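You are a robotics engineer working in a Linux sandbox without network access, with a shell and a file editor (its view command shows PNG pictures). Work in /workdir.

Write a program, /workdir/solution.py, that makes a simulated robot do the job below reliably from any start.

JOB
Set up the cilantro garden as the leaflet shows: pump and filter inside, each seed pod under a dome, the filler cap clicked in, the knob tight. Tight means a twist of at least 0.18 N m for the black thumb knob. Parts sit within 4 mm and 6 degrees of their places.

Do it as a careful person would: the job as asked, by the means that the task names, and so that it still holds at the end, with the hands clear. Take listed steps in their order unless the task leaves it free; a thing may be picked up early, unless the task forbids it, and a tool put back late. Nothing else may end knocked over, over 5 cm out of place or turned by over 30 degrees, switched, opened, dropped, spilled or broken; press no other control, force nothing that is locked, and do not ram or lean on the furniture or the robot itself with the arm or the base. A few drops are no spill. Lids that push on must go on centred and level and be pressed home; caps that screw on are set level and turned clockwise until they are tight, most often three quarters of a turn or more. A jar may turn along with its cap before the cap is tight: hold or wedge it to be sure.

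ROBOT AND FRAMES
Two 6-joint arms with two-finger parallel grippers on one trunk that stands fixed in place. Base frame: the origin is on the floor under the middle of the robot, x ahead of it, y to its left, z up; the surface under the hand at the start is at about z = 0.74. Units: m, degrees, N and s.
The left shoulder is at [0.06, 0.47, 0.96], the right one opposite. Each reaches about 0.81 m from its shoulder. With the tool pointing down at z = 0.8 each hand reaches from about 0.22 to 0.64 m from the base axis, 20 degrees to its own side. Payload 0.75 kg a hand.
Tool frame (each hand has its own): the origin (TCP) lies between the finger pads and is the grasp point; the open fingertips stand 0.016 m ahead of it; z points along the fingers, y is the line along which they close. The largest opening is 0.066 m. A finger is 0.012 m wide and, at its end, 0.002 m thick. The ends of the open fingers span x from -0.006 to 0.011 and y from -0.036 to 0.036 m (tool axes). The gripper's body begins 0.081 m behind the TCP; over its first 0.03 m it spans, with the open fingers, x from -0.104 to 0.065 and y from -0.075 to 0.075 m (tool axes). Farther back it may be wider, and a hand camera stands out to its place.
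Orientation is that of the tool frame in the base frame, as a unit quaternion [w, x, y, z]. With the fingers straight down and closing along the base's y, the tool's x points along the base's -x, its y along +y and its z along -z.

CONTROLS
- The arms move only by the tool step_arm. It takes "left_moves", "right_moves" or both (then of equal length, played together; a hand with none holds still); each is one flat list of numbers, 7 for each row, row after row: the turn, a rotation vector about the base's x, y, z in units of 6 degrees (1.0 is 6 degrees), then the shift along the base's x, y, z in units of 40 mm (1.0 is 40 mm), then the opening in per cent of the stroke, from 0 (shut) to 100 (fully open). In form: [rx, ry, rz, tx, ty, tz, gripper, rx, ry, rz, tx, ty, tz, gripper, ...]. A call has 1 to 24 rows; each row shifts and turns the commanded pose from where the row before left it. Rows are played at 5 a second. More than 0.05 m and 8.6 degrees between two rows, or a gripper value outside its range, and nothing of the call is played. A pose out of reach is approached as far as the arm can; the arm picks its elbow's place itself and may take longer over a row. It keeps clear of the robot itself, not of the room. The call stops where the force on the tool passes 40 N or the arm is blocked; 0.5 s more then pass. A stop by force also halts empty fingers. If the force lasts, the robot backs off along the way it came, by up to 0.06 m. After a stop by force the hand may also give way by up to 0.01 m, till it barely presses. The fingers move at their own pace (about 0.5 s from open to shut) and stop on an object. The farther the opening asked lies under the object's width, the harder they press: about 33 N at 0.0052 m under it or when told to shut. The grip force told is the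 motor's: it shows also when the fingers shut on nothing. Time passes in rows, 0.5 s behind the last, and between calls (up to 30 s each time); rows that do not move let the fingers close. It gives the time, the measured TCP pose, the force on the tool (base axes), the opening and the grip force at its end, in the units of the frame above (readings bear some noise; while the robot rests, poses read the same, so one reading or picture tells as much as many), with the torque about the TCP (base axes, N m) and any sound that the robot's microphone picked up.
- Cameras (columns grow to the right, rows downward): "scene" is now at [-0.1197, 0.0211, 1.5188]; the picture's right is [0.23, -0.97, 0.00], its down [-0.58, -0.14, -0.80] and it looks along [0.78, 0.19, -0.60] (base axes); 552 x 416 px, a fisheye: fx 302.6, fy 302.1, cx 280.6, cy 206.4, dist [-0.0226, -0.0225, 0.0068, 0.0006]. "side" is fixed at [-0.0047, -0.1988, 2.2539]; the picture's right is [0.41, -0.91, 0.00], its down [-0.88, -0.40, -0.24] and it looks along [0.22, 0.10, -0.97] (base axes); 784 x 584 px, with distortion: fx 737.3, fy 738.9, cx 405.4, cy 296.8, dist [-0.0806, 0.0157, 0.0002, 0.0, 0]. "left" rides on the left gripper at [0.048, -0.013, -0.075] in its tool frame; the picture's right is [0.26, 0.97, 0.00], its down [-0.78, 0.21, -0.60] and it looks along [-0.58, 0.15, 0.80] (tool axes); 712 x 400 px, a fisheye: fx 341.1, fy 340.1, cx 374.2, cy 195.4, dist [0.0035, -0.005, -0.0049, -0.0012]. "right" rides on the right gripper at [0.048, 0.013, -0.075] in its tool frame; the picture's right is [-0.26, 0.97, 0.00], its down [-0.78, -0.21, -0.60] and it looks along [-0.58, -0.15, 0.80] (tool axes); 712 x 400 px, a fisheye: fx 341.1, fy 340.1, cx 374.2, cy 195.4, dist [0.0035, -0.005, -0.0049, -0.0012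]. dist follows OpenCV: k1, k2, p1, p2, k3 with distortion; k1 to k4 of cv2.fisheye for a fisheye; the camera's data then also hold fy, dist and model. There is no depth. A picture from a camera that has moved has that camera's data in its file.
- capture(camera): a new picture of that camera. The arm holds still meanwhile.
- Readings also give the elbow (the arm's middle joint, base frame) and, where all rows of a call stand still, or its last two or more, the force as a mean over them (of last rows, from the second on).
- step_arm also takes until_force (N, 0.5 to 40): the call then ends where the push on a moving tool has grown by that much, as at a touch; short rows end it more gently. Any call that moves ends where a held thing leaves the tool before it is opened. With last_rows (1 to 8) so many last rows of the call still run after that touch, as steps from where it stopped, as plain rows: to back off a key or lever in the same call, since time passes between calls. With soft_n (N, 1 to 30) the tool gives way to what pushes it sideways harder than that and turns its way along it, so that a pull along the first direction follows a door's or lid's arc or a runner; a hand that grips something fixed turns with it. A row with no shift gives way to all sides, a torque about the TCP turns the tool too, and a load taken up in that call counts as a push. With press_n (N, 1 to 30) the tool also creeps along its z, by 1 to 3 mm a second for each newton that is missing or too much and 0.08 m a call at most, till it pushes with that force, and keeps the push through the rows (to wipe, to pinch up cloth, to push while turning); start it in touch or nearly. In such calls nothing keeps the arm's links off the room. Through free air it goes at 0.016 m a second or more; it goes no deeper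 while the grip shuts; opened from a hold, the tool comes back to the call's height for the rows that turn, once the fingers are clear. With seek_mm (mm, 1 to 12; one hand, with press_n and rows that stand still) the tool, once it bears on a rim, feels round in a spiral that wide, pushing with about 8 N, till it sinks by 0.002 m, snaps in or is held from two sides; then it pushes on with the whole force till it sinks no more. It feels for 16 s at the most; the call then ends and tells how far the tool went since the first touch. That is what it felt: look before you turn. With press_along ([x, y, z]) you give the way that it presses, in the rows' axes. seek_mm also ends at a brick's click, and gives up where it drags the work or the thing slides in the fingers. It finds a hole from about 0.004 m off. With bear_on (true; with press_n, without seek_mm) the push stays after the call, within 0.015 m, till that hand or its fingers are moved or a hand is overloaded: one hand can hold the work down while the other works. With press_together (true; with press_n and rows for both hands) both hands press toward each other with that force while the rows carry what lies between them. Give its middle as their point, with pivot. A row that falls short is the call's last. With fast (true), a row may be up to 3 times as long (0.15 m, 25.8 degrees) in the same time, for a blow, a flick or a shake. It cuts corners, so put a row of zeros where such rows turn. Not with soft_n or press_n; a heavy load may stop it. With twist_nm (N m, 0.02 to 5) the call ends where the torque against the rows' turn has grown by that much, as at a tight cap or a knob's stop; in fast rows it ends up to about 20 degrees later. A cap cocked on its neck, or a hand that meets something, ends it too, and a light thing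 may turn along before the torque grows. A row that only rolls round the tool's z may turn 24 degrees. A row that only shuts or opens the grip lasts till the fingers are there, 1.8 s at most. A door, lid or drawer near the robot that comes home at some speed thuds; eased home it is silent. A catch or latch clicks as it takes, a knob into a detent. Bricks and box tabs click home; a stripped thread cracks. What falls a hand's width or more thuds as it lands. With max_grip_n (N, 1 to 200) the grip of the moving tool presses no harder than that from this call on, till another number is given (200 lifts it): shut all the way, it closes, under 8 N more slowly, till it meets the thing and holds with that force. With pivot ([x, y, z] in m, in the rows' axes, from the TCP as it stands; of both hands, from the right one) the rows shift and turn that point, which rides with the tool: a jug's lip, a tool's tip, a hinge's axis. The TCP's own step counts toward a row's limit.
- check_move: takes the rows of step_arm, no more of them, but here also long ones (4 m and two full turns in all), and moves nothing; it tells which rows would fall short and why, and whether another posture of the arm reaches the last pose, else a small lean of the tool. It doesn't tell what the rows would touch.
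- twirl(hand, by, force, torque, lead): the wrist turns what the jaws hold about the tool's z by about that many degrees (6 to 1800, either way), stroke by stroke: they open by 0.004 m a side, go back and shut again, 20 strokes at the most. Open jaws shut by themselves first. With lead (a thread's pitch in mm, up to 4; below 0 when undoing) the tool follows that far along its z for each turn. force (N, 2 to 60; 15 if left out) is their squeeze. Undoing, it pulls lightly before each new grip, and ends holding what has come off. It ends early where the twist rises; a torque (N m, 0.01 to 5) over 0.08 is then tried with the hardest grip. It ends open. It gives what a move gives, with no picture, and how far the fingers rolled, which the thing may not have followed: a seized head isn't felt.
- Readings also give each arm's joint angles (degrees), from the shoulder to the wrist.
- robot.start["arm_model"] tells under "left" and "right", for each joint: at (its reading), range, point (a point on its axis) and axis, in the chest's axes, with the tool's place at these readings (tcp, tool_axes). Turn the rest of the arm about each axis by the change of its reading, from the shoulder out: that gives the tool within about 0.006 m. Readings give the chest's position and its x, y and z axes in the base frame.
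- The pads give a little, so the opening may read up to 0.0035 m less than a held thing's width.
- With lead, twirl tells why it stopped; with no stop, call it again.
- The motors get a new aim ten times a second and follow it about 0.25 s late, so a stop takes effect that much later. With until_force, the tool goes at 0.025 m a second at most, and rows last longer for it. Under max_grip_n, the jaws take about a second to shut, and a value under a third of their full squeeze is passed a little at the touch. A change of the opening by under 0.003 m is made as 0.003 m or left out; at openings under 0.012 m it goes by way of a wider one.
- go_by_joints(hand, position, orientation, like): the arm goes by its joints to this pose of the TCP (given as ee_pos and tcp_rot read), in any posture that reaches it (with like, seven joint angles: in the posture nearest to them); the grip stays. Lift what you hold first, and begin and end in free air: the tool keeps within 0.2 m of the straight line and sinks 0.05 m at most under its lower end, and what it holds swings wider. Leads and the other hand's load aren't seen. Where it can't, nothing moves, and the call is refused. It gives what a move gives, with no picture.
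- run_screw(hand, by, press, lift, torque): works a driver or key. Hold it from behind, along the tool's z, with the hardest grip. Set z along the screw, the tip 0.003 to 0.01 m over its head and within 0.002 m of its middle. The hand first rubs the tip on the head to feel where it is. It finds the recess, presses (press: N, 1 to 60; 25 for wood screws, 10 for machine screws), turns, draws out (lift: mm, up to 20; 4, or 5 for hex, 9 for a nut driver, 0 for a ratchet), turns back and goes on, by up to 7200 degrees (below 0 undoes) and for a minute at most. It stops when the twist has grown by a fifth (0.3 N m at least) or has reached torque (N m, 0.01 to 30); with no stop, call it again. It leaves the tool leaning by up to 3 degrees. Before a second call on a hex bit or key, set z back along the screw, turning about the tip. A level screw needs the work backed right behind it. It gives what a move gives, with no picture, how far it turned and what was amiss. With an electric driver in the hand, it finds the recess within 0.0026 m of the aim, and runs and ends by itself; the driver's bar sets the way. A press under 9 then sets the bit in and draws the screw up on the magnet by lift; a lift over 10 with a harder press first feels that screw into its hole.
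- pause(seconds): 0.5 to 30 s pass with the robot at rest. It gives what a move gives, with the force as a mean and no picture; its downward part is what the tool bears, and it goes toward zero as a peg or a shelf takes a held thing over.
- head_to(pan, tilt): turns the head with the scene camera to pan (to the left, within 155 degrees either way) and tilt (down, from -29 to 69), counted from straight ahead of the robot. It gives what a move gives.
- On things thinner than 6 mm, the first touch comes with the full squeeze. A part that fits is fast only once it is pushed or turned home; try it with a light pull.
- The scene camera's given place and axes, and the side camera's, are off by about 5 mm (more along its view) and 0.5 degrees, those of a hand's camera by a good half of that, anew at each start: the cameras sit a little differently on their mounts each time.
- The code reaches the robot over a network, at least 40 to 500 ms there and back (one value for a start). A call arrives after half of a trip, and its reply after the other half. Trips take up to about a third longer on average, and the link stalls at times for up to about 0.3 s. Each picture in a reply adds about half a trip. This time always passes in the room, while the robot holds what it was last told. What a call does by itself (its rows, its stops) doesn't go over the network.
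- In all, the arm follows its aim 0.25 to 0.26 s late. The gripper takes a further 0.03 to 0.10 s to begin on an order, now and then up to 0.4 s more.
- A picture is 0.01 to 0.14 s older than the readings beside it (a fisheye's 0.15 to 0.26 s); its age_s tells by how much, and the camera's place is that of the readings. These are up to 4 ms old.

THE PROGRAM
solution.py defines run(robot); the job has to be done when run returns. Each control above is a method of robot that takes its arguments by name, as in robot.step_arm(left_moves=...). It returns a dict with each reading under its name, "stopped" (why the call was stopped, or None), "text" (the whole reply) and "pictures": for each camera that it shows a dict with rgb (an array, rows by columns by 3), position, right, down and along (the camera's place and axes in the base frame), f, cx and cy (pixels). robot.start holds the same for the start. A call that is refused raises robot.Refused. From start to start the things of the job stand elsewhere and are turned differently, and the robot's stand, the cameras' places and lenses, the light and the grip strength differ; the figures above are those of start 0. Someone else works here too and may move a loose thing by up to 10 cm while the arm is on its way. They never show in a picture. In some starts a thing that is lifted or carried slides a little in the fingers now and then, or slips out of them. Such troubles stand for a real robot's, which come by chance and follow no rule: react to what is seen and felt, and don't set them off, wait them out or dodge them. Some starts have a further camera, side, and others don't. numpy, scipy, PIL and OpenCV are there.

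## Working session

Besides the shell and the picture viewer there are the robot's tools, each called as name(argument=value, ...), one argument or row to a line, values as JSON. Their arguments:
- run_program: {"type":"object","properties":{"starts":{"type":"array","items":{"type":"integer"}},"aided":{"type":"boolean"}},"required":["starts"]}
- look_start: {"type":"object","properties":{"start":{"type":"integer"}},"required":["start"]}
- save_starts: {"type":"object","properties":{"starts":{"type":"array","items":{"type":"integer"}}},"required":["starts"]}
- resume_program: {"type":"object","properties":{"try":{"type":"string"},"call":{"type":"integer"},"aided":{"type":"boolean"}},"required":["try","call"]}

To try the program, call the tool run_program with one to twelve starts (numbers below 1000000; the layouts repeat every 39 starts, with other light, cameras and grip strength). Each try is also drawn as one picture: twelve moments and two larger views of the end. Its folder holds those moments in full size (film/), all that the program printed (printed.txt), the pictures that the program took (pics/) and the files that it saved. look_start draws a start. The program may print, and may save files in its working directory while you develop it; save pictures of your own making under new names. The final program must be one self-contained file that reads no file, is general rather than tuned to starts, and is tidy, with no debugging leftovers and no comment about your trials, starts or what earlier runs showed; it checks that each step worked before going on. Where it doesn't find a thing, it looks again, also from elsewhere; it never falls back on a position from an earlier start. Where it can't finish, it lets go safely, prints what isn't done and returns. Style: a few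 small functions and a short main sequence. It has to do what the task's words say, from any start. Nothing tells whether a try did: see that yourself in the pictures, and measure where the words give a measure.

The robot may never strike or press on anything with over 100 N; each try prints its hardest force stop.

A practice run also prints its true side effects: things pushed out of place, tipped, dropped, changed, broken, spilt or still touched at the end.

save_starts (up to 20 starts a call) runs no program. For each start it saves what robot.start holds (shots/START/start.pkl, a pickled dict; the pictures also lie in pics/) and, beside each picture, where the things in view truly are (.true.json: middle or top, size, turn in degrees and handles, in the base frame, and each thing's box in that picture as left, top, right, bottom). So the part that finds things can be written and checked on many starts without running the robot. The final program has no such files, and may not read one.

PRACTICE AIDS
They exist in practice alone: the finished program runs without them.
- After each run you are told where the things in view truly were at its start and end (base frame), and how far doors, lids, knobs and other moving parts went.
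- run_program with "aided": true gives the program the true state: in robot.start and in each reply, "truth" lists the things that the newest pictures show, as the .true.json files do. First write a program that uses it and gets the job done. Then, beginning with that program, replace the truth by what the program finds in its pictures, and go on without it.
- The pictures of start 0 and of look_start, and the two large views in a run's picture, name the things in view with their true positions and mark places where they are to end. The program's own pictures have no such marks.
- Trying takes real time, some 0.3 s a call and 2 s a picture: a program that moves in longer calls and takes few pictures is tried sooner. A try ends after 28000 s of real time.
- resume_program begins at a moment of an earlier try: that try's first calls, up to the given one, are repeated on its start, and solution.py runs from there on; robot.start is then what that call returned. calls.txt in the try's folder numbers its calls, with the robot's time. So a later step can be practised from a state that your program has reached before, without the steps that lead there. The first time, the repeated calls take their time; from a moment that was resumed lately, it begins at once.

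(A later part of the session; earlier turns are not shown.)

```bash
cd /workdir/dev; cat src/5* src/8*; cat fake.py
```

```text
# ---------------------------------------------------------------- what is where

CELL, LEAFLET_SLOPE = 0.004, 0.36
FIELD = grid(0.12 + CELL * np.arange(190), CELL * np.arange(-180, 180), [0]).reshape(190, 360, 3)


def cells(points):
    return np.int32(np.clip(np.round((points - FIELD[0, 0])[..., :2] / CELL), 0, np.array(FIELD.shape[:2]) - 1))


class Thing:
    def __init__(self, kind, T):
        self.kind, self.shape, self.pose = kind, kind.shape, T
        self.home = None
        self.sightings = []

    def middle(self):
        return apply(self.pose, self.shape.middle)

    def distance(self, points):
        return self.shape.distance(apply(inv(self.pose), points))


def hidden_by(things):
    def hidden(points, eye):
        out, ways = np.zeros(len(points), bool), unit(eye - points)
        for thing in things:
            low, high = thing.shape.low - 0.001, thing.shape.high + 0.001
            starts, rays = apply(inv(thing.pose), points), ways @ thing.pose[:3, :3] + 1e-9
            first, last = np.sort([(low - starts) / rays, (high - starts) / rays], 0)
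            first, last = np.maximum(first.max(1), 0.002), np.minimum(last.min(1), norm(eye - points, axis=1))
            met = (first < last) & ~out
            if met.any():
                steps = np.linspace(first[met], last[met], 32)[..., None]
                out[met] = (thing.shape.distance(starts[met] + rays[met] * steps) < 0.0005).any(0)
        return out
    return hidden


class Group:
    """Things that move as one, in the frame of the first. Only those of the given kinds show edges."""

    def __init__(self, things, *kinds):
        self.things, self.kinds = [Thing(thing.kind, inv(things[0].pose) @ thing.pose) for thing in things], kinds

    def outline(self, eye):
        edges = []
        for thing in self.things:
            if thing.kind in self.kinds:
                points, ways = thing.shape.outline(apply(inv(thing.pose), eye))
                points, ways = apply(thing.pose, points), ways @ thing.pose[:3, :3].T
                shown = ~hidden_by([other for other in self.things if other is not thing])(points, eye)
                edges.append([points[shown], ways[shown]])
        return np.hstack(edges)


def footprint(points):
    return cv2.fillConvexPoly(np.zeros(FIELD.shape[:2], np.uint8), cv2.convexHull(cells(points)[:, ::-1].copy()), 1)


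def flatten(U, T):
    """The pose U, kept at the height and tilt of T."""
    return pose([*U[:2, 3], T[2, 3]], (0, 0, heading(U @ inv(T)))) @ pose(-T[:3, 3]) @ T


def colour_map(views, colours, z):
    """The share of the views that show each cell of the field, at this height, in one of these colours."""
    field, shown, weight = FIELD + [0, 0, z], 0, 0.3
    for view in views:
        pixels, near = view.project(field), norm(field - view.pose[:3, 3], axis=2) ** -2
        shown = shown + near * view.sample(view.coloured(*colours) * view.unknown, pixels)
        weight = weight + near * view.sample(view.unknown, pixels)
    return np.float32((shown + 0.1) / weight)


def guesses(views, kind, rest, count, level, area):
    """Likely poses of a kind on a level area: where the views show its colour on its footprint and not around it."""
    shape, upright = kind.shape, lean(rest) < 1
    heights = apply(rest, shape.hulls[-1 if kind is GAUGE else 0])[:, 2]
    shown = np.mean([colour_map(views, kind.colours, level + heights.min() + share * np.ptp(heights))
                     for share in (0.1, 0.5, 0.9)], 0) ** 2
    yaws = np.arange(0, 360 / (len(kind.turns) if upright else 1), 16 if len(kind.turns) == ROUND else 6)
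    poses = spin(2, yaws) @ pose(-apply(rest, shape.middle) * [1, 1, 0]) @ rest
    scores, size = [], int(shape.radius / CELL) + 8
    for T in poses:
        foot = np.zeros((2 * size + 1,) * 2, np.uint8)
        for points in shape.hulls:
            cv2.fillConvexPoly(foot, cv2.convexHull(np.int32(8 * (apply(T, points)[:, 1::-1] / CELL + size))), 1, shift=3)
        halo = cv2.dilate(foot, np.ones((9, 9))) - cv2.dilate(foot, np.ones((3, 3)))
        scores.append(cv2.filter2D(shown, -1, foot / foot.sum() - halo / halo.sum()))
    best, turn, out = np.max(scores, 0) * area, np.argmax(scores, 0), []
    flips = [0] if len(yaws) == 1 else [0, 45, 90, 135] if upright and not kind.is_long else [0, 180]
    while len(out) < count and best.max() > 0.02:
        i, j = np.unravel_index(best.argmax(), best.shape)
        out.append([pose(FIELD[i, j] + [0, 0, level], (0, 0, flip)) @ poses[turn[i, j]] for flip in flips])
        cv2.circle(best, (int(j), int(i)), int(min(shape.radius, 0.04) / CELL), 0, -1)
    return sum(out, [])


def judge(views, kind, T, hidden):
    """Fits a guess in the views that show it best. Gives how well it agrees with them, and its pose."""
    shape, worth = kind.shape, []
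    for view in views:
        points = apply(T, shape.skin[::len(shape.skin) // 40])
        worth.append((view.sample(view.unknown, view.project(points)) > 0).mean() ** 2
                     / norm(points.mean(0) - view.pose[:3, 3]))
    scores, weights = [0], [0.05]
    for rank, k in enumerate(np.argsort(worth)[::-1][:4]):
        if worth[k] > 0.1 and (rank < 2 or max(scores) > 0.1):
            view, reach = views[k], 0.008 + shape.radius / 20
            span = [reach, reach, 0, 0, 0, (0 if len(kind.turns) == ROUND and lean(T) < 1 else 0.7 / shape.radius)]
            U, share, _ = view.fit(shape, T, [0.004, 0.004, 0.002, 0.5, 0.5, 4], span if rank == 0 else None, hidden,
                                   pose(apply(T, shape.middle)))
            scores.append(share * view.match(kind, U, view.unknown))
            weights.append(worth[k])
            T = flatten(U, T) if rank == 0 else T
    return np.average(scores, weights=weights), T


class Head:
    """The scene camera, with the error of its given pose."""

    def __init__(self):
        self.errors, self.doubt = np.zeros(6), np.array([0.005] * 3 + [0.5] * 3)

    def camera(self, given, errors=None):
        return given @ twist(self.errors if errors is None else errors)


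class Shot:
    """Where a camera was for one picture, and how that place changes with each error of its arm or head."""

    def __init__(self, rig, reading):
        self.rig, self.reading = rig, reading
        self.rates = np.transpose([untwist(rig.camera(reading, rig.errors + nudge) @ inv(self.camera())) / nudge.sum()
                                   for nudge in np.diag(rig.doubt) / 100])

    def camera(self):
        return self.rig.camera(self.reading)


class World:
    def __init__(self, robot):
        self.robot, self.head = robot, Head()
        self.arms = [Arm(robot, side) for side in SIGN]
        self.things, self.gone, self.bare = [], [], FIELD[..., 0] < 0
        self.plate, self.tight = Thing(PLATE, pose((0, 0, 0.78))), False
        DBG("world", self)

    def of(self, kind):
        return [thing for thing in self.things if thing.kind is kind]

    def lacks(self, kind):
        return len(self.of(kind)) < len(kind.homes)

    def take(self, thing):
        self.things.remove(thing)
        self.forget(thing)
        thing.home = None
        return thing

    def forget(self, thing):
        """Parts a thing that moves from its sightings. They still tell about the arms."""
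        self.gone.append(Thing(thing.kind, thing.pose))
        self.gone[-1].sightings, thing.sightings = thing.sightings, []

    def garden(self):
        return [thing for thing in self.things if thing.kind is TANK or thing.home is not None]

    def move_garden(self, move):
        for thing in self.garden():
            self.forget(thing)
            thing.pose = move @ thing.pose

    def hidden(self, *but):
        return hidden_by([thing for thing in self.things if thing not in but] + [self.plate])

    def picture(self, arm=None):
        """A view from the hand of an arm, or else from the head."""
        name = arm.side if arm else "scene"
        if arm:
            arm.note(self.robot.pause(seconds=0.5))
        view = View(self.robot.capture(camera=name)["pictures"][name])
        view.shot = Shot(arm, arm.q) if arm else Shot(self.head, view.pose)
        if arm:
            view.pose = arm.mount
            for corners in both_fingers(FINGER, arm.gap) + both_fingers(KNUCKLE, arm.gap):
                view.cover(corners)
        view.pose = view.shot.camera()
        for other in () if arm else self.arms:
            view.cover(apply(other.hand(), hand_points(other.gap)))
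        view.bare = view.free
        for holder in [arm] if arm else self.arms:
            if holder.load:
                load = view.silhouette(holder.load.shape, holder.hand() @ holder.held)
                view.free = view.free * (1 - cv2.dilate(load, np.ones((9, 9) if arm else (3, 3))))
        DBG("view", view)
        return view

    def chart(self, views):
        """Maps the table: its outline, and the part of it that is not taken up by anything but known things."""
        self.mark_known(views, self.things)
        self.bare |= colour_map(views, ("wood", "tan"), TABLE) > 0.6
        wood = np.uint8(self.bare)
        for thing in self.things:
            wood |= footprint(apply(thing.pose, thing.shape.points))
        wood = cv2.morphologyEx(cv2.morphologyEx(wood, cv2.MORPH_CLOSE, np.ones((5, 5))), cv2.MORPH_OPEN, np.ones((7, 7)))
        outline = max(cv2.findContours(wood, cv2.RETR_EXTERNAL, cv2.CHAIN_APPROX_SIMPLE)[0], key=cv2.contourArea)
        self.table = cv2.erode(cv2.fillConvexPoly(0 * wood, cv2.convexHull(outline), 1), np.ones((5, 5)))
        self.wood = cv2.morphologyEx(cv2.fillPoly(0 * wood, [outline], 1), cv2.MORPH_CLOSE, np.ones((21, 21)),
                                     borderValue=0)
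        wall = FIELD[..., 1] < FIELD[self.wood > 0, 1].min()
        leaflet = (self.wood == 0) & (FIELD[..., 0] > 0.58) & (FIELD[..., 1] < 0.3)
        self.room = CELL * (cv2.distanceTransform(np.uint8(~wall & ~leaflet), cv2.DIST_L2, 5) - 1)

    def clearance(self, points, *but, slack=0.0):
        """How far each set of points stays from the table, the wall, the leaflet, the robot and the things."""
        height = points[..., 2] - TABLE
        i, j = np.moveaxis(cells(points - height[..., None] * [LEAFLET_SLOPE, 0, 0]), -1, 0)
        out = np.minimum(height, self.room[i, j] - 0.005 + slack)
        for thing in self.things + [self.plate]:
            if thing not in but:
                near = norm(points - thing.middle(), axis=-1) < thing.shape.radius + 0.04
                out[near] = np.minimum(out[near], thing.distance(points[near]))
        return out.min(-1)

    def mark_known(self, views, things):
        for view in views:
            view.unknown = view.free * (1 - view.silhouette(PLATE.shape, self.plate.pose))
            for thing in things:
                own = cv2.dilate(view.coloured(*thing.kind.colours), np.ones((5, 5)))
                view.unknown *= 1 - own * cv2.dilate(view.silhouette(thing.shape, thing.pose), np.ones((3, 3)))

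    def align(self, view):
        """Turns a hand's view till all known things lie on their edges."""
        points, ways = np.hstack([view.edges(thing.shape, thing.pose, self.hidden(thing)) for thing in self.things])
        for span, fine in ((7, 3), (1.5, 1.5)) if len(points) > 60 else ():
            view.pose = view.pose @ inv(twist(view.search(points, ways, view.pose, [0] * 3 + [span] * 3, fine)))

    def survey(self, views):
        """Finds all things and the arms' errors from a view of the head and views of the hands."""
        self.find(views[:1])
        for view in views:
            if view is not views[0]:
                view.pose = view.shot.camera()
                self.align(view)
            self.sight(view, [0.008, 0.008, 0, 0, 0, 0])
            self.adjust()
        for _ in range(2):
            self.things, self.bare = [], FIELD[..., 0] < 0
            for view in views:
                view.pose = view.shot.camera()
            self.find(views)
            for view in views:
                self.sight(view)
            self.adjust()
        self.chart(views)

    def is_free(self, thing):
        skin = apply(thing.pose, thing.shape.skin[::20])
        return all(other.distance(skin).min() > -0.002 and (other.kind in (TANK, DECK) and other in self.garden() or norm(
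            (other.middle() - thing.middle()) * [1, 1, 0.66]) > 0.02) for other in self.things)

    def find(self, views):
        """Looks for the things that are not known yet, in those parts of the views that known things leave free."""
        self.chart(views)
        for kinds in KINDS * 2:
            wanted, count = [kind for kind in kinds if self.lacks(kind)], 2 * sum(len(kind.homes) for kind in kinds) + 1
            self.mark_known(views if wanted else (), self.things)
            found = [(*judge(views, kind, T, self.hidden()), kind)
                     for kind in wanted for T in guesses(views, kind, kind.rests[0], count, TABLE, self.table)]
            for score, T, kind in sorted(found, key=lambda f: -f[0]):
                if score > 0.1 and self.lacks(kind) and self.is_free(Thing(kind, T)):
                    self.things.append(Thing(kind, T))
                    DBG('found', self.things[-1], score)

    def find_stray(self, views, kind, least):
        """Adds the best seen unknown thing of a kind, however it lies on the table or the garden. Tells if there is one."""
        self.chart(views)
        floors, found = [(TABLE, self.table)], []
        for under, height in ((TANK, 0.013), (DECK, 0.0077), (BASKET, 0.0438)):
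            things = [thing for thing in self.garden() if thing.kind is under]
            if things and (under is not TANK or self.lacks(DECK) or self.of(DECK)[0].home is None):
                area = footprint(np.vstack([apply(thing.pose, thing.shape.points) for thing in things]))
                floors.append((things[0].pose[2, 3] + height, area))
        for rest, floor in itertools.product(kind.rests, floors):
            for T in guesses(views, kind, rest, 3, *floor):
                score, T = judge(views, kind, T, self.hidden())
                found.append((score * (1 if rest is kind.rests[0] else 0.9), Thing(kind, T)))
        for score, thing in sorted(found, key=lambda f: -f[0]):
            if score > least and self.is_free(thing):
                self.things.append(thing)
                DBG('found', thing, score)
                return True
        return False

    def sight(self, view, span=None):
        """Notes where this view shows the known things."""
        for thing in self.things:
            near = norm(thing.middle() - view.pose[:3, 3]) < 0.55 or view.shot.rig is self.head
            if near and (thing.home is None or thing.kind is DECK):
                U, share, H = view.fit(thing.shape, thing.pose, [0.006] * 3 + [1.5] * 2 + [3], span, self.hidden(thing))
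                if share > 0.45:
                    spread = inv(H + np.diag([1e3] * 3 + [1e-3] * 3)) + np.diag([0.0007 ** 2] * 3 + [0.3 ** 2] * 3)
                    thing.sightings.append((view.shot, inv(view.pose) @ U, inv(spread)))

    def adjust(self):
        """Finds the errors of arms and cameras, and the places of the things, that best agree with all sightings."""
        rigs, marks = self.arms + [self.head], [thing for thing in self.things + self.gone if thing.sightings]
        first = dict(zip(rigs, np.cumsum([0] + [len(rig.errors) for rig in rigs])))
        prior = np.r_[(*(rig.doubt for rig in rigs), np.tile([0.05, 0.05, 10], len(marks)))] ** -2.0
        fixed = len(prior) - 3 * len(marks)
        for softness in (100, 20, 8):
            A, b = np.diag(prior), -prior * np.r_[(*(rig.errors for rig in rigs), np.zeros(3 * len(marks)))]
            cameras = {shot: shot.camera() for shot in {s[0] for thing in marks for s in thing.sightings}}
            for k, thing in enumerate(marks):
                for shot, seen, W in thing.sightings:
                    U = cameras[shot] @ seen
                    miss = np.r_[(U - thing.pose)[:3, 3], untwist(U @ thing.pose.T * np.pad(np.ones((3, 3)), (0, 1)))[3:]]
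                    J = np.c_[shot.rates, -np.eye(6)[:, [0, 1, 5]]]
                    J[:3, :-3] += np.cross(np.radians(shot.rates[3:].T), U[:3, 3]).T
                    columns = np.r_[first[shot.rig] + np.arange(len(shot.rig.errors)), fixed + 3 * k + np.arange(3)]
                    weighted = J.T @ W / (1 + miss @ W @ miss / softness)
                    A[np.ix_(columns, columns)] += weighted @ J
                    b[columns] -= weighted @ miss
            step = np.linalg.solve(A, b)
            for rig in rigs:
                rig.errors = rig.errors + step[first[rig]:][:len(rig.errors)]
            for thing, (x, y, yaw) in zip(marks, step[fixed:].reshape(-1, 3)):
                thing.pose = pose(thing.pose[:3, 3] + [x, y, 0], (0, 0, yaw)) @ pose(-thing.pose[:3, 3]) @ thing.pose
        for thing in self.things:
            if thing.home is not None and thing.kind is not DECK:
                thing.pose = self.of(thing.kind.on)[0].pose @ thing.home


# ---------------------------------------------------------------- the job

OUTLOOKS = [(0.27, 0.38, 0.97, 0, -20), (0.42, 0.38, 0.97, 0, -5), (0.42, 0.2, 0.97, 0, 0), (0.27, 0.2, 0.97, 10, -20),
            (0.33, 0.05, 0.95, 55, 0), (0.4, 0.1, 0.93, -10, 25), (0.4, 0.1, 0.96, -55, 0)]
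PLACES = [(0.4, 0.1, TABLE), (0.35, -0.35, TABLE), (0.35, 0.4, TABLE), (0.58, -0.2, TABLE), (0.58, 0.3, TABLE)]


def survey(world):
    for arm in world.arms:
        arm.play(arm.curved(arm.hand(), down((0.25, 0.42 * SIGN[arm.side], 1.1))))
    world.robot.head_to(pan=0, tilt=55)
    views = [world.picture()]
    for arm in world.arms:
        sign = SIGN[arm.side]
        for x, y, z, yaw, pitch in OUTLOOKS:
            T = down((x, sign * y, z), sign * (np.degrees(np.arctan2(y - 0.47, x - 0.06)) + yaw), pitch)
            arm.play(arm.curved(arm.hand(), T))
            views.append(world.picture(arm))
        arm.play(arm.curved(arm.hand(), down((0.25, 0.42 * sign, 1.1))))
    world.survey(views)


def look_around(world, place):
    """Up to three views of one hand on a place, from different sides."""
    ways = grid(range(0, 360, 20), (-20, 0, 20, 35), (0.04, 0.11), (0.16, 0.23))
    tools = np.array([down(place, yaw, pitch) @ pose((back, 0, -height)) for yaw, pitch, back, height in ways])
    cost = (ways[:, 1] / 25) ** 2 + 10 * ways[:, 2:].sum(1) + NO_WAY * (world.clearance(carried(tools, hand_points(OPEN))) < 0.025)
    arm = min(world.arms, key=lambda a: np.sort(cost + strain(a, tools))[:40].sum())
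    cost, views = cost + strain(arm, tools), []
    while len(views) < 3 and cost.min() < NO_WAY:
        arm.opening = 100
        travel(world, arm, tools[cost.argmin()])
        views.append(world.picture(arm))
        cost += NO_WAY * (np.cos(np.radians(ways[:, 0] - ways[cost.argmin(), 0])) > 0.6)
    return views


def search(world, views):
    """Looks for all that is missing in these views, and then from place after place. A find is looked at from near."""
    for place in [None] + PLACES:
        wanted = [kind for kind in [TANK] + STEPS if world.lacks(kind)]
        if wanted and place:
            views += look_around(world, np.array(place))
        for kind in wanted:
            while world.lacks(kind) and world.find_stray(views, kind, 0.1 if place is PLACES[-1] else 0.17):
                near = look_around(world, world.things[-1].middle())
                world.things.pop()
                views += near
                if not world.find_stray(near or views, kind, 0.1 if place is PLACES[-1] else 0.17):
                    break
    for view in views:
        world.sight(view)
    world.adjust()
    DBG("map", world)


def recover(world, thing):
    """Frees the hands and maps anew what may have moved, above all this thing."""
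    views = [track_garden(world)]
    for arm in world.arms:
        if arm.load:
            unload(world, arm)
    if thing and thing.kind is not TANK:
        views += look_around(world, thing.middle())
    if thing in world.things and thing.kind is not TANK:
        seen = [T for T in (locate(world, view, thing, True) for view in views[1:]) if T is not None]
        if thing.home is None and len(seen) > 1 and thing.kind is not DOME:
            world.forget(thing)
            on_table = apply(thing.pose, thing.shape.points)[:, 2].min() < TABLE + 0.001
            thing.pose = flatten(seen[0], thing.pose) if on_table else seen[0]
        elif thing.home is None or not seen and (thing.kind is not DOME or world.find_stray(views, DOME, 0.3)):
            for other in [other for other in world.garden() if other.kind.on is thing.kind] + [thing]:
                world.take(other)
    search(world, views)


def jobs(world):
    """The kinds and homes that are still to be done, in the leaflet's order."""
    return [(kind, home) for kind in STEPS for home in kind.homes if not any(thing.home is home for thing in world.things)]


def assemble(world):
    troubles = []
    for _ in range(60):
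        try:
            if troubles:
                recover(world, troubles[-1])
            DBG("step", world, jobs(world)[0][0].name if jobs(world) else "tighten")
            if not jobs(world):
                return tighten(world)
            if world.of(DECK) and world.of(DECK)[0].home is None:
                bring_tank(world)
            install(world, *jobs(world)[0])
            troubles = []
        except (Trouble, world.robot.Refused) as trouble:
            print("Trouble:", trouble)
            troubles.append(getattr(trouble, "thing", None))
            if len(troubles) > 6:
                raise


def withdraw(world):
    """Lays down what the hands hold and takes them clear."""
    for arm in world.arms:
        try:
            if arm.load:
                unload(world, arm)
            if not arm.parked:
                park(world, arm)
        except Exception as trouble:
            print(f"The {arm.side} hand is not clear:", trouble)


def main(robot):
    world = World(robot)
    try:
        survey(world)
        DBG("step", world, "surveyed")
        search(world, [])
        assemble(world)
    except Exception as trouble:
        DBG("error", traceback.format_exc())
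        print("Stopped:", trouble)
    withdraw(world)
    left = [kind.name for kind, _ in jobs(world)] + ["tightening the knob"] * (not world.tight)
    print("Not done: " + ", ".join(left) if left else "The garden is set up.")
import lib
from lib import *
from scipy.spatial.transform import Rotation as Rot
class Sim:
    class Refused(Exception): pass
    def __init__(s):
        s.start=FakeRobot.start;s.T={d:forward(d,q_of(s.start,d)) for d in SIGN};s.gap={d:.066 for d in SIGN};s.t=0;s.n=0;s.width=.03
    def reply(s):
        r={'stopped':None,'text':''};s.t+=.8;s.n+=1
        for d in SIGN:
            x,y,z,w=Rot.from_matrix(s.T[d][:3,:3]).as_quat();r.update({d+'_ee_pos':s.T[d][:3,3].copy(),d+'_tcp_rot':[w,x,y,z],d+'_finger_gap':s.gap[d],d+'_force':[0,0,0],d+'_torque':[0,0,0]})
        return r
    def step_arm(s,**k):
        for d in SIGN:
            for r in np.reshape(k.get(d+'_moves',[]),(-1,7)):
                assert norm(r[:3])*6<=8.6 and norm(r[3:6])*.04<=.05,r
                p=s.T[d][:3,3]+r[3:6]*.04;s.T[d]=pose(turn=r[:3]*6)@s.T[d];s.T[d][:3,3]=p;s.t+=.2;s.gap[d]=r[6]*.00066 or s.width
        return s.reply()
    def capture(s,camera): return s.start
    def pause(s,seconds): s.t+=seconds-.5;return s.reply()
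lib.FRICTION=FRICTION*1e-3;lib.FRICTION_BY_REACH=0;lib.STIFFNESS=STIFFNESS*1e3
lib.look=lambda w,a:w.picture(a) if a.load and a.load.kind in (DECK,LAMP,KNOB) else w.robot.pause(.5);lib.locate=lambda w,v,t,loose=0:t.pose;lib.check_hold=lambda w,a,v:1;lib.check_seat=lib.run_down=lambda *a:None;lib.sight_stud=lambda w,v:(0,0,0)
def tg(w):
    for a in w.arms:
        if not a.parked: park(w,a)
lib.track_garden=tg;lib.tighten=lambda a:True;Arm.anchor=lambda s:0
_pick=lib.pick
def pick(w,t,a,tool,width): w.robot.width=width;_pick(w,t,a,tool,width)
lib.pick=pick
def rec(w,t): raise SystemExit
def rec2(w,t):
    if t is not None and t not in w.things and t.kind.is_long: w.things.append(t);print("DRAWN",at(t.pose),end=" ")
    else: raise SystemExit
lib.recover=rec2
def D(k,*a):
    if k=='plan': print('%s%s%.0f'%(a[0].kind.name[:2],a[1][1].side[0].upper(),a[1][0]) if a[1][1] else a[0].kind.name+'!',end=' ')
    if k=='pull': print('PULL',end=' ')
    if k=='aside': print('ASIDE',a[0],a[3][0],end=' ')
    if k=='route' and (a[2]<.008 or a[3]): print('[rise %.2f bow %.2f clear %.3f beyond %.0f]'%a,end=' ')
lib.DBG=D;lib.diff=lambda *a:0
W=pickle.load(open('../tmp/layouts.pkl','rb'))
def rand(seed):
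    r=np.random.default_rng(seed);run=W[int(r.choice(sorted(W)))];w=ck(run+'/../'+run,48);old=w.things;w.things=[];w.gone=[]
    def free(t,gap):
        p=apply(t.pose,t.shape.points[::3])
        return all(o.distance(p*[1,1,0]+[0,0,.745]).min()>gap and t.distance(apply(o.pose,o.shape.points[::3])*[1,1,0]+[0,0,.745]).min()>gap for o in w.things) and w.room[tuple(cells(p).T)].min()>.015 and p[:,0].min()>.17 and w.table[tuple(cells(p).T)].all()
    for t in sorted(old,key=lambda t:[TANK,DECK,BLOCK,LAMP,POST,t.kind].index(t.kind)):
        t.sightings=[];T0=t.pose;k=t.kind
        for n in range(3000):
            if k in (TANK,DECK): t.pose=pose(T0[:3,3]+[*r.uniform(-.025,.025,2),0],(0,0,r.uniform(-6,6)))@pose(-T0[:3,3])@T0 if n<50 else T0
            else:
                x,y=(r.choice([.3,.35,.4]),r.choice([.2,.2,.25,.3,.35,.4,.45])) if k is BLOCK else (r.uniform(.44,.72),r.uniform(.08,.46)) if k is LAMP else (r.uniform(.36,.55),r.uniform(.13,.43)) if k is POST else (r.uniform(.21,.69),r.uniform(-.65,.15 if r.random()<.4 else -.1)) if k in (BASKET,POD,DOME) else (r.uniform(.21,.71),r.uniform(-.08 if r.random()<.4 else .1,.58))
                rest=k.rests[0];t.pose=pose((x,y,TABLE),(0,0,0 if k is BLOCK else r.uniform(-180,180)))@pose(-apply(rest,k.shape.middle)*[1,1,0])@rest
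                if min(norm((t.middle()-shoulder(s))[:2]) for s in SIGN)>(.72 if k.is_long else .745): continue
            if free(t,.025) or k in (TANK,DECK) and n>=50: break
        w.things.append(t)
    return w
def get(a): return rand(int(a[1:])) if a[0]=='r' else ck(W[int(a)]+'/../'+W[int(a)],48)
if __name__=='__main__':
  for a in sys.argv[1:]:
    w=get(a);w.robot=Sim()
    for arm in w.arms: arm.robot=w.robot;arm.parked=False;arm.note(w.robot.start)
    t0=time.time();ok='OK'
    print(a,end=' ')
    try: assemble(w)
    except SystemExit: ok='FAIL';pickle.dump([(t.kind.name,t.pose) for t in w.things],open(f'../tmp/fail_{a}.pkl','wb'))
    print('=>',ok,a,'calls',w.robot.n,'cpu %.0f'%(time.time()-t0),flush=True)
```

```bash
cd /workdir/dev; cat src/6*
```

```text
# ---------------------------------------------------------------- planning

SLACK, RELEASE, HOVER = 0.012, 0.006, 0.05
NO_WAY = 1e3
PITCH, TWIST, WRIST_FRICTION = 0.0008, 0.18, 0.1


class Trouble(Exception):
    """A step did not work. It may name the thing that has to be looked at again."""

    def __init__(self, message, thing=None):
        super().__init__(message)
        self.thing = thing


def strain(arm, poses):
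    """What it costs an arm to hold its tool at these poses: little, unless a joint is near its end."""
    q = arm.joints(poses)
    margin = np.minimum(q - LOWEST, HIGHEST - q).min(-1)
    return np.where(margin > 3, np.maximum(0, 1 - margin / 25) ** 2 * 3, NO_WAY)


def effort(world, arm, poses, gap, *but, slack=0.0):
    """What it costs to grip or let go at each of these tool poses."""
    cost = strain(arm, poses) + strain(arm, raised(poses, 0.04)) / 3 + ((180 - lean(poses)) / 30) ** 2
    fine = (cost < NO_WAY / 3) & (lean(poses) > 112)
    points = hand_points(gap)
    clear = world.clearance(carried(poses[fine], np.vstack([points, points[::3] - [0, 0, 0.03]])), *but, slack=slack)
    cost[fine] += np.where(clear > 0.001, np.maximum(0, 1 - clear / 0.007) ** 2 * 3, NO_WAY)
    return np.where(fine, cost, NO_WAY)


def gape(kind, tool, width):
    """The opening with which the fingers go round a thing."""
    across = width if kind.is_long else np.ptp(kind.shape.points @ tool[:3, 1])
    return min(OPEN, across + SLACK)


def best_grasp(world, thing, goal, arms=None, at_home=False, short=0.0):
    """The cheapest way to carry a thing to a pose: its cost, the arm, the tool in the thing's frame and the width.

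    A small thing that is hard to get at is gripped a little short, a box also askew, but not for the way to its home."""
    kind, best = thing.kind, (NO_WAY, None, None, None)
    leans = np.array([-10, 0, 10]) if kind is LAMP else np.arange(-130, 131, 5 if short else 10)
    skews = (0, 20, -20, 40, -40) if short and kind in (PUMP, FILTER) else (0,)
    for arm, (grip, width), skew in itertools.product(arms or world.arms, kind.grips, skews):
        grip = grip @ pose(turn=skew * (thing.pose @ grip)[2, :3])
        tools = backed(kind.turns[:, None] @ grip @ spin(1, 180 - leans) @ inv(PAD), short)
        if strain(arm, thing.pose @ tools).min() < NO_WAY:
            pick = effort(world, arm, thing.pose @ tools, gape(kind, grip, width), slack=3 * short) + abs(skew) / 10
            place = effort(world, arm, goal @ tools, width + RELEASE, thing, slack=3 * short).min(0)
            if at_home:
                place[leans != 0 if kind is KNOB else tools[0, :, 2, 0] < -0.55] = NO_WAY
                place += NO_WAY * (kind is LAMP and grip[0, 3] != 0)
            cost = pick + place + 40 * np.abs(grip[:3, 3] - kind.shape.middle) @ [1, 1, 1 if kind is POST else 4] + 3e3 * short
            k = np.unravel_index(cost.argmin(), cost.shape)
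            if cost[k] < best[0]:
                best = cost[k], arm, tools[k], width
    return best if best[1] or at_home or short or kind is LAMP else best_grasp(world, thing, goal, arms, short=0.003)


def free_spots(world, arm, thing, rest, near, taken=()):
    """Poses on the table where an arm could leave a thing at this rest, the best first."""
    free = world.wood * (FIELD[..., 0] >= 0.22)
    for points in [apply(t.pose, t.shape.points) for t in world.things if t is not thing] + list(taken):
        free *= 1 - footprint(points)
    room, shape = cv2.distanceTransform(free, cv2.DIST_L2, 5) * CELL, thing.shape
    reach = norm((FIELD - shoulder(arm.side))[..., :2], axis=2)
    worth = 5 * np.minimum(room, shape.radius + 0.045) - norm((FIELD - near)[..., :2], axis=2) - 5 * np.maximum(0, reach - 0.52)
    worth[room < min(shape.radius, 0.04) + 0.012] = -9
    rest = pose(-apply(rest, shape.middle) * [1, 1, 0]) @ rest
    while worth.max() > -9:
        i, j = np.unravel_index(worth.argmax(), worth.shape)
        cv2.circle(worth, (int(j), int(i)), 10, -9, -1)
        for yaw in [0] if len(thing.kind.turns) == ROUND and lean(rest) < 1 else range(0, 360, 45):
            T = pose(FIELD[i, j] + [0, 0, TABLE], (0, 0, yaw)) @ rest
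            if room[tuple(cells(apply(T, shape.points)).T)].min() > 0.012:
                yield T


# ---------------------------------------------------------------- moving and looking

def check_grip(arm):
    if arm.load and arm.gap < arm.width - 0.008:
        thing, arm.load = arm.load, None
        thing.pose = arm.hand() @ arm.held
        raise Trouble(f"the {thing.kind.name} slipped out of the fingers", thing)


def lifted(arm, T, level):
    """The pose T, raised as near to this level as the arm can."""
    poses = np.array([raised(T, height) for height in np.linspace(0, max(0, level - T[2, 3]), 12)])
    return poses[np.cumprod(strain(arm, poses[1:]) < NO_WAY).sum()]


def route(world, arm, start, end):
    """The joint places of a way that goes up, across as low and as directly as is clear, and down."""
    points, ways = hand_points(max(arm.gap, arm.opening / 100 * OPEN))[::2], []
    if arm.load:
        points = np.vstack([points, apply(arm.held, arm.load.shape.points[::3])])
    wanted = 0.008 if np.abs(arm.joints(end) - arm.joints(start)).max() < 8 else 0.022
    for rise, bow in sorted(grid(np.arange(0, 0.25, 0.02), (0, 0.06, 0.12)), key=sum):
        a, b = (lifted(arm, T, min(start[2, 3], end[2, 3]) + rise) for T in (start, end))
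        way = arm.curved(a, b, bow)
        q = np.linspace([arm.joints(a)] + way[:-1], way, 4)[1:].reshape(-1, 6)
        beyond = max(0, (LOWEST - q).max(), (q - HIGHEST).max())
        clear = world.clearance(carried(arm.hand(q), points), slack=wanted - 0.002).min() - 0.002 * beyond
        ways.append((clear - (rise + bow) / 50, a, way, b))
        if clear > wanted:
            break
    DBG("route", rise, bow, clear, beyond)
    _, a, way, b = ways[-1] if clear > wanted else max(ways, key=lambda w: w[0])
    up, down_ = (arm.straight(U, V, 0.035) if abs((U - V)[2, 3]) > 0.002 else [] for U, V in ((start, a), (b, end)))
    return up + way + down_


def travel(world, arm, T):
    """Takes the tool and its load to a pose, clear of everything between."""
    for other in world.arms:
        if other is not arm and not other.parked:
            park(world, other)
    arm.parked = False
    for _ in range(2):
        stopped = arm.play(route(world, arm, arm.hand(), T))
        check_grip(arm)
        if stopped:
            raise Trouble(f"the {arm.side} arm was stopped on its way: {stopped}")
        if norm((arm.hand() - T)[:3, 3]) < 0.035:
            return


def park(world, arm):
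    arm.parked, arm.opening = True, arm.opening if arm.load else 100
    travel(world, arm, down((0.25, 0.42 * SIGN[arm.side], 1.1)))
    arm.parked = True


def look(world, arm):
    """Takes a picture with the hand, and learns from all known things in it."""
    view = world.picture(arm)
    world.sight(view)
    world.adjust()
    view.pose = view.shot.camera()
    return view


def locate(world, view, thing, loose=False):
    """Where this view shows a thing that should stand at its known place, or None. If loose, it may also lean."""
    doubt = [0.004, 0.004, 0.003, 3, 3, 4] if loose else [0.003, 0.003, 0.001, 0.4, 0.4, 2]
    turn = 0.2 / thing.shape.radius * (len(thing.kind.turns) < ROUND or lean(thing.pose) > 20)
    spans = [None, [0.008, 0.008, 0, 0, 0, turn]] + [[0.005, 0.005, 0, 4, 4, 0]] * (loose and thing.kind is LAMP)
    fits = [view.fit(thing.shape, thing.pose, doubt, span, world.hidden(thing), pose(thing.middle())) for span in spans]
    T, share, _ = max(fits, key=lambda fit: fit[1] + 0.03 * (fit is fits[0]))
    DBG("locate", view, thing, T, share)
    return T if share > (0.25 if thing.kind is DOME else 0.52 if loose else 0.4) else None


def sight(world, view, thing):
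    seen = locate(world, view, thing)
    if seen is None:
        raise Trouble(f"the {thing.kind.name} is not where it was", thing)
    return seen


def check_hold(world, arm, view):
    """Measures how the load lies in the fingers, where it may have slid or turned. Tells whether it was made out."""
    view.free, free = view.bare, view.free
    kind, pads, known, hidden = arm.load.kind, arm.hand() @ PAD, arm.hand() @ arm.held, world.hidden()
    fits = [(view.fit(kind.shape, raised(known, -slid), [0.0015, 0.0007, 0.002, 1, 2, 1], None, hidden, pads), 5 * slid)
            for slid in (0, 0.004, 0.008)]
    for angle in (0, 18, -18, 36, -36) if len(kind.turns) < ROUND and max(fit[0][1] for fit in fits) < 0.62 else (0,):
        fits.append((view.fit(kind.shape, pads @ spin(1, angle) @ inv(pads) @ known, [0.003, 0.0007, 0.003, 2, 5, 2],
                              [0.007, 0, 0.007, 0, 10, 0], hidden, pads), 0.1 + abs(angle) / 400))
    (T, share, _), _ = max(fits, key=lambda fit: fit[0][1] - fit[1] + view.match(kind, fit[0][0], view.free) / 2)
    DBG("hold", view, arm.load, T, share, known)
    view.free = free
    if share > 0.3:
        arm.held = inv(arm.hand()) @ T
    return share > 0.3 or kind is DOME


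# ---------------------------------------------------------------- handling

def grasp(world, thing, arm, tool, width):
    """Looks at a thing from near and shuts the fingers on it. Gives the pose at which it was seen."""
    arm.opening = 100
    travel(world, arm, backed(thing.pose @ tool, HOVER))
    seen = sight(world, look(world, arm), thing)
    opening = gape(thing.kind, tool, width)
    arm.opening = 100 * opening / OPEN
    arm.line(backed(seen @ tool, 0.03))
    arm.settle(backed(seen @ tool, 0.03), 0.002, 1)
    arm.line(backed(seen @ tool, 0.002), pace=0.012)
    arm.settle(seen @ tool, 0.0013)
    arm.spread(0, max_grip_n=thing.kind.squeeze)
    DBG("grip", arm, thing, seen @ tool)
    if not width - 0.005 < arm.gap < max(width, opening - SLACK) + 0.003:
        arm.spread(opening)
        arm.line(backed(arm.hand(), HOVER))
        raise Trouble(f"the fingers missed the {thing.kind.name}", thing)
    return seen


def pick(world, thing, arm, tool, width):
    seen = grasp(world, thing, arm, tool, width)
    held = inv(arm.hand()) @ seen
    held[1, 3] = inv(tool)[1, 3]
    arm.load, arm.held, arm.grasp, arm.width = world.take(thing), held, tool, width
    arm.line(raised(arm.hand(), 0.03), pace=0.015)
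    check_grip(arm)


def best_turn(world, arm, goal, heights):
    """Of the poses at which the load looks the same as at goal, the one that the arm reaches best."""
    goals = goal @ arm.load.kind.turns
    tools = goals @ inv(arm.held)
    cost = effort(world, arm, raised(tools, heights[0]), arm.width + RELEASE) + strain(arm, raised(tools, heights[1]))
    return arm.load.kind.turns[np.argmin(cost + np.abs(arm.joints(tools) - arm.q)[:, 5] / 300)]


def release(arm, width):
    start = arm.hand(arm.meant)
    arm.spread(OPEN if start[2, 3] > TABLE + 0.18 else max(width, arm.gap) + RELEASE)
    arm.line(backed(start, 0.02), backed(start, HOVER), pace=0.015)
    arm.spread(OPEN)


def let_go(world, arm):
    thing, arm.load = arm.load, None
    thing.pose = arm.hand() @ arm.held
    world.things.append(thing)
    release(arm, arm.width)
    return thing


def set_down(world, arm, goal):
    goal = goal @ best_turn(world, arm, goal, (0, 0.03))
    travel(world, arm, raised(goal, 0.02) @ inv(arm.held))
    check_hold(world, arm, look(world, arm))
    arm.line(raised(goal, 0.008) @ inv(arm.held))
    arm.settle(raised(goal, 0.008) @ inv(arm.held), 0.002)
    arm.line(raised(goal, -0.001) @ inv(arm.held), pace=0.004)
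    arm.settle(raised(goal, -0.001) @ inv(arm.held), 0.002, 1)
    thing = let_go(world, arm)
    thing.pose = flatten(thing.pose, goal)
    look(world, arm)


def draw_near(world, thing):
    """Sets the shut fingers on a flat thing that is too far to be gripped, and slides it toward the shoulder."""
    skin, plans = apply(thing.pose, thing.shape.skin[::7]), []
    patches = skin[:, None] + grid((-0.006, 0.006), (-0.006, 0.006), [0])
    tops = skin[(thing.distance(patches).max(1) < 0.001) & (thing.distance(patches + [0, 0, 0.003]).min(1) > 0.001)]
    for arm, top in itertools.product(world.arms, tops[::len(tops) // 60 + 1]):
        out = unit((top - shoulder(arm.side)) * [1, 1, 0])
        yaws = np.degrees(np.arctan2(out[1], out[0]))
        tools = down(top + [0, 0, 0.008], yaws, np.arange(0, 46, 5)) @ inv(TIP)
        cost = effort(world, arm, tools, 0) + 20 * norm(top - thing.middle())
        cost += 10 * (world.clearance(tops - 0.07 * out, thing) < 0.002)
        plans.append((cost.min(), arm, tools[cost.argmin()], pose(-0.07 * out)))
    cost, arm, over, way = min(plans, key=lambda plan: plan[0], default=[NO_WAY] * 4)
    DBG("draw", thing.kind.name, cost, over, arm.side)
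    if cost >= NO_WAY:
        raise Trouble(f"the {thing.kind.name} is out of reach", thing)
    arm.opening = 100
    travel(world, arm, backed(over, 0.04))
    over = sight(world, look(world, arm), thing) @ inv(thing.pose) @ over
    arm.spread(0, max_grip_n=200)
    arm.line(over, pace=0.012)
    arm.settle(over, 0.003)
    arm.work((raised(over, -0.008), (0, 0, -5)), (way @ raised(over, -0.008), (0, 0, -5) + 50 * way[:3, 3]), pace=0.008)
    DBG("pull", arm, way @ raised(over, -0.008))
    arm.line(raised(arm.hand(), 0.05))
    thing.pose = way @ world.take(thing).pose
    raise Trouble(f"the {thing.kind.name} had to be drawn nearer", thing)


def put_aside(world, thing, near, taken=(), then=None):
    """Moves a thing to a free spot; with then, if it can, to one from which it can be carried on to that pose."""
    start, plans = thing.pose, []
    arms = [arm for arm in world.arms if best_grasp(world, thing, start, [arm])[0] < NO_WAY]
    if not arms and thing.kind.is_long:
        draw_near(world, thing)
    for rest in thing.kind.rests[:2]:
        for arm in arms:
            for spot in itertools.islice(free_spots(world, arm, thing, rest, near, taken), 60):
                cost, *how = best_grasp(world, thing, spot, [arm])
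                if cost < NO_WAY:
                    thing.pose = spot
                    onward = 0 if then is None else best_grasp(world, thing, then, at_home=True)[0]
                    thing.pose = start
                    plans.append((cost + onward + 5 * norm((spot[:3, 3] - near)[:2]), how, spot))
                if sum(plan[0] < NO_WAY and plan[1][0] is arm for plan in plans) > 5:
                    break
        if plans:
            _, how, spot = min(plans, key=lambda plan: plan[0])
            DBG("aside", thing.kind.name, start, spot, how[0].side)
            pick(world, thing, *how)
            return set_down(world, how[0], spot)
    raise Trouble(f"there is no way to move the {thing.kind.name}", thing)


def unload(world, arm):
    """Puts the load down where there is room, near to where it came from."""
    kind = arm.load.kind
    spots = [[SHELF @ spin(2, yaw) for yaw in (90, -90)]] * (kind is DECK) + [
        itertools.islice(free_spots(world, arm, arm.load, rest, arm.load.middle()), 300) for rest in kind.rests]
    for spot in itertools.chain(*spots):
        if effort(world, arm, raised(spot, 0.008) @ kind.turns @ inv(arm.held), arm.width + RELEASE).min() < NO_WAY:
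            return set_down(world, arm, spot)
    raise Trouble(f"there is no place to put the {kind.name} down")


def enter(world, arm, goal, steps):
    """Takes the load through the steps of an entry, and tells whether it got in."""
    kind = arm.load.kind
    turns = kind.turns if len(kind.turns) == ROUND or kind is DECK else MIRRORS
    dipped = goal @ turns @ steps[1][0] @ inv(turns)
    crowded = np.maximum(0, 0.003 - world.clearance(carried(dipped, arm.load.shape.points)[:, :, None])).mean(1)
    turn = turns[np.argmin(effort(world, arm, dipped @ inv(arm.held), arm.width) + 2e4 * crowded)]
    way = [(goal @ turn @ T @ inv(arm.held @ turn), (goal @ turn)[:3, :3] @ force) for T, force in steps]
    first, last = way[0][0], way[-1][0]
    if arm.push is None:
        arm.line(pose((first @ arm.held)[:3, 2] * max(0, (arm.hand() - first)[2, 3] - 0.004)) @ first, first, pace=0.012)
        arm.settle(first, 0.001)
        DBG("over", arm, goal, first)
    arm.work(*way[arm.push is None:])
    DBG("in", arm, goal, last)
    return (((last - arm.hand()) @ arm.held)[:3, 3] - [0, 0, max(0, arm.force[2] - 4) / 3000]) @ unit(way[-1][1]) < 0.0035


def lower(world, arm, goal):
    """Takes the load down into its seat at goal, and tells whether it got there."""
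    kind = arm.load.kind

    def tool(height):
        return raised(goal, height) @ inv(arm.held)

    def above(height):
        return (inv(goal) @ arm.hand() @ arm.held)[2, 3] - height
    if not kind.entries:
        arm.line(tool(kind.depth + 0.004))
        arm.settle(tool(kind.depth + 0.004), 0.0013)
        DBG("over", arm, goal, tool(kind.depth + 0.004))
    if not all(enter(world, arm, goal, steps) for steps in kind.entries):
        return False
    while above(kind.drop) > 0.025:
        height = above(0.02)
        if arm.work((tool(height), (0, 0, 0)), pace=0.007) or above(height) > 0.01:
            return False
    arm.work((tool(kind.drop), (0, 0, 0)), *[(tool(kind.drop), (0, 0, -kind.push))] * 2, pace=0.007)
    DBG("in", arm, goal, tool(kind.drop))
    return -0.006 < above(kind.drop) < kind.leeway and norm(((arm.hand() - tool(0)) @ arm.held)[:2, 3]) < 0.005


def around(point, reach):
    """Hides all that lies farther than reach from a point."""
    return lambda points, _: norm(points - point, axis=1) > reach


def peek(world, arm, view, start):
    """Takes the load from the pose start to where it hides least of the post's top. Gives the view from there."""
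    points = np.vstack([hand_points(arm.gap), apply(arm.held, arm.load.shape.points)])
    marks = apply(world.of(POST)[0].pose, POST.shape.points[POST.shape.points[:, 2] > 0.144])
    shifts = grid((-0.08, -0.035, 0, 0.035, 0.08), (-0.09, -0.065, -0.04, 0, 0.04, 0.065, 0.09), (0, -0.03))
    tools = np.array([start @ pose(shift) @ inv(arm.held) for shift in shifts])
    cost = 3 * norm(shifts, axis=1) + strain(arm, tools) / 10 + NO_WAY * (world.clearance(carried(tools, points)) < 0.009)
    for k, T in enumerate(tools):
        view.pose = T @ arm.mount
        cost[k] += 2 * norm(marks.mean(0) - view.pose[:3, 3]) - 1.5 * np.mean(view.sample(view.free, view.project(marks)))
    DBG("peek", shifts[cost.argmin()], "%.2f" % cost.min())
    travel(world, arm, tools[cost.argmin()])
    return look(world, arm)


def sight_stud(world, view):
    """How far the top of the post is off its known place in this view."""
    post = world.of(POST)[0]
    top = post.pose @ pose((0, 0, 0.166))
    parts = Group([post] + [lamp for lamp in world.of(LAMP) if lamp.home is not None], POST, LAMP)
    T, share, _ = view.fit(parts, post.pose, [0.004, 0.004, 0.0015, 2, 2, 2], [0.009, 0.009, 0, 0, 0, 0],
                           around(top[:3, 3], 0.038), top)
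    DBG("locate", view, post, T, share)
    if share < 0.4:
        raise Trouble("the top of the post is not where it was", post)
    return (T @ inv(post.pose) @ top - top)[:3, 3]


def sight_home(world, arm, base, home):
    """Measures how the load lies in the fingers and where its home is. Gives that pose."""
    kind, view = arm.load.kind, look(world, arm)
    if not check_hold(world, arm, view) or norm(untwist(arm.grasp @ arm.held)[3:]) > 16:
        raise Trouble(f"the {kind.name} lies askew in the fingers", arm.load)
    if kind not in (LAMP, KNOB):
        return (base.pose if kind is DECK else sight(world, view, base)) @ home
    view = peek(world, arm, view, raised(base.pose @ home, kind.hover))
    check_hold(world, arm, view)
    goal = pose(sight_stud(world, view)) @ base.pose @ home
    travel(world, arm, raised(goal, kind.hover) @ inv(arm.held))
    return goal


def insert(world, arm, base, home):
    """Brings the load over its home on the base, and into it. Each further try aims a little to another side."""
    kind = arm.load.kind
    home = home @ best_turn(world, arm, base.pose @ home, (kind.drop, kind.hover))
    travel(world, arm, raised(base.pose @ home, kind.hover) @ inv(arm.held))
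    for x, y in ((0, 0), (0, 0), (0, 1), (0, -1), (1, 0), (-1, 0)):
        goal = sight_home(world, arm, base, home) @ pose(np.array([x, y, 0]) * (0.0025 if kind is DOME else 0.0013))
        if kind is KNOB:
            arm.anchor()
        if lower(world, arm, goal):
            if kind is KNOB:
                arm.shift((0, 0, 0.003))
            elif not kind.drop:
                arm.work((arm.hand(), (0, 0, -1)))
            return
        arm.line(raised(goal, kind.hover) @ inv(arm.held), pace=0.012)
        check_grip(arm)
    raise Trouble(f"the {kind.name} did not go in")


def regrip(arm, height):
    """Opens the fingers, rolls the wrist back and takes the knob again, with the tool at this height."""
    arm.shift((0, 0, 0.003))
    arm.spread(0.062)
    arm.roll(-145 - arm.q[5], 20)
    for _ in range(5):
        miss = height - arm.hand()[2, 3]
        if abs(miss) > 0.0013:
            arm.shift((0, 0, miss), 3)
    arm.spread(0)
    arm.shift((0, 0, -0.003))


def run_down(arm, height, way):
    """Turns the knob stroke by stroke till it resists or is lost. The tool sinks from this height by way at most."""
    turned, arm.push = 0, None
    for _ in range(14):
        before = arm.q[5]
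        stopped = arm.roll(150 - before, 7, twist_nm=0.15)
        turned += arm.q[5] - before
        DBG("turn", "%.0f" % turned, arm.hand(), "gap %.1f tz %.2f" % (arm.gap * 1e3, arm.torque()), arm.force)
        if stopped or arm.gap < 0.022:
            return
        regrip(arm, height - min(way, PITCH * turned / 360))
    arm.shift((0, 0, 0.003))


def tighten(world):
    """Takes the knob anew, squarely, and turns it on in small steps till the wrist feels more than the twist asked."""
    knob = world.of(KNOB)[0]
    _, arm, tool, width = best_grasp(world, knob, knob.pose, at_home=True)
    if arm is None:
        raise Trouble("the knob is out of reach")
    tool = spin(2, arm.joints(knob.pose @ tool)[5] + 60) @ tool @ pose((-0.0025, 0, 0))
    travel(world, arm, backed(knob.pose @ tool, HOVER))
    arm.anchor()
    seen, most = grasp(world, knob, arm, tool, width), 0
    arm.shift((0, 0, -0.004))
    for _ in range(12):
        if most < TWIST + WRIST_FRICTION + 0.07:
            arm.roll(2.9, 3)
            most = max(most, arm.torque())
            DBG("fine", "%.0f" % arm.q[5], arm.hand(), "gap %.1f tz %.2f" % (arm.gap * 1e3, arm.torque()), arm.force)
    world.tight = most > TWIST + WRIST_FRICTION + 0.025
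    if most < WRIST_FRICTION + 0.08:
        run_down(arm, (seen @ tool)[2, 3], 0.001)
    else:
        arm.roll(-1.5, 3)
    arm.shift((0, 0, 0.004))
    release(arm, width)
    if not world.tight:
        raise Trouble("the knob is not tight yet")


def press(arm, thing, force):
    """Presses on the top of a thing with the shut fingers."""
    top = apply(thing.pose, (0, 0, thing.shape.high[2]))
    T = pose(top - (arm.hand() @ TIP)[:3, 3]) @ arm.hand()
    arm.spread(0)
    arm.line(raised(T, 0.008))
    arm.settle(raised(T, 0.008), 0.0015)
    arm.work((T, (0, 0, -2)), *[(T, (0, 0, -force))] * 2, (T, (0, 0, -1)))
    DBG("press", arm.clicked, diff(arm.hand(), T))
    arm.line(backed(T, 0.045))
    arm.spread(OPEN)


def check_seat(world, arm, thing, base):
    """Looks whether a thing sits at its home. If it is seen to lie otherwise, it counts as loose again."""
    askew = None
    for k in range(3):
        view = look(world, arm)
        seen, under = locate(world, view, thing, loose=True), locate(world, view, base, loose=base.kind in (POST, LAMP))
        if seen is not None:
            miss, askew = inv((base.pose if under is None else under) @ thing.home) @ seen, seen
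            DBG("seat", thing.kind.name, mm(miss), "%.1f" % (1e3 * norm(apply(miss, thing.shape.middle) - thing.shape.middle)))
            if norm(apply(miss, thing.shape.middle) - thing.shape.middle) < 0.005 and lean(miss) < 8:
                return
        arm.line(lifted(arm, arm.hand(), arm.hand()[2, 3] + 0.015) @ pose((0.015, 0.02 * (-1) ** k * (k + 1), 0)))
    if askew is None:
        raise Trouble(f"the {thing.kind.name} is not seen in its place", thing)
    thing.pose, thing.home = askew, None
    raise Trouble(f"the {thing.kind.name} does not sit right")


def choose(world, kind, goal):
    """The loose thing of a kind that is to go to goal, and its grasp. One that lies near there already goes first."""
    for _ in range(3):
        loose = [thing for thing in world.of(kind) if thing.home is None]
        near = [thing for thing in loose if norm((thing.pose - goal)[:2, 3]) < 0.04]
        plans = [(best_grasp(world, thing, goal, at_home=True), thing) for thing in near or loose]
        if not plans:
            raise Trouble(f"a {kind.name} is missing")
        plan, thing = min(plans, key=lambda p: p[0][0])
        DBG("plan", thing, plan)
        if plan[0] < NO_WAY:
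            return thing, *plan[1:]
        put_aside(world, thing, goal[:3, 3], then=goal)
    raise Trouble(f"the {kind.name} can't be brought to its place", thing)


def install(world, kind, home):
    base = world.of(kind.on)[0]
    thing, arm, tool, width = choose(world, kind, base.pose @ raised(home, kind.drop))
    pick(world, thing, arm, tool, width)
    arm.clicked = False
    insert(world, arm, base, home)
    if kind is KNOB:
        run_down(arm, (arm.hand() @ arm.held)[2, 3] + 0.0205, 0.0045)
    let_go(world, arm)
    thing.pose, thing.home = base.pose @ home, home
    if kind is CAP and not arm.clicked:
        press(arm, thing, 30)
    if kind is not KNOB:
        check_seat(world, arm, thing, base)
```

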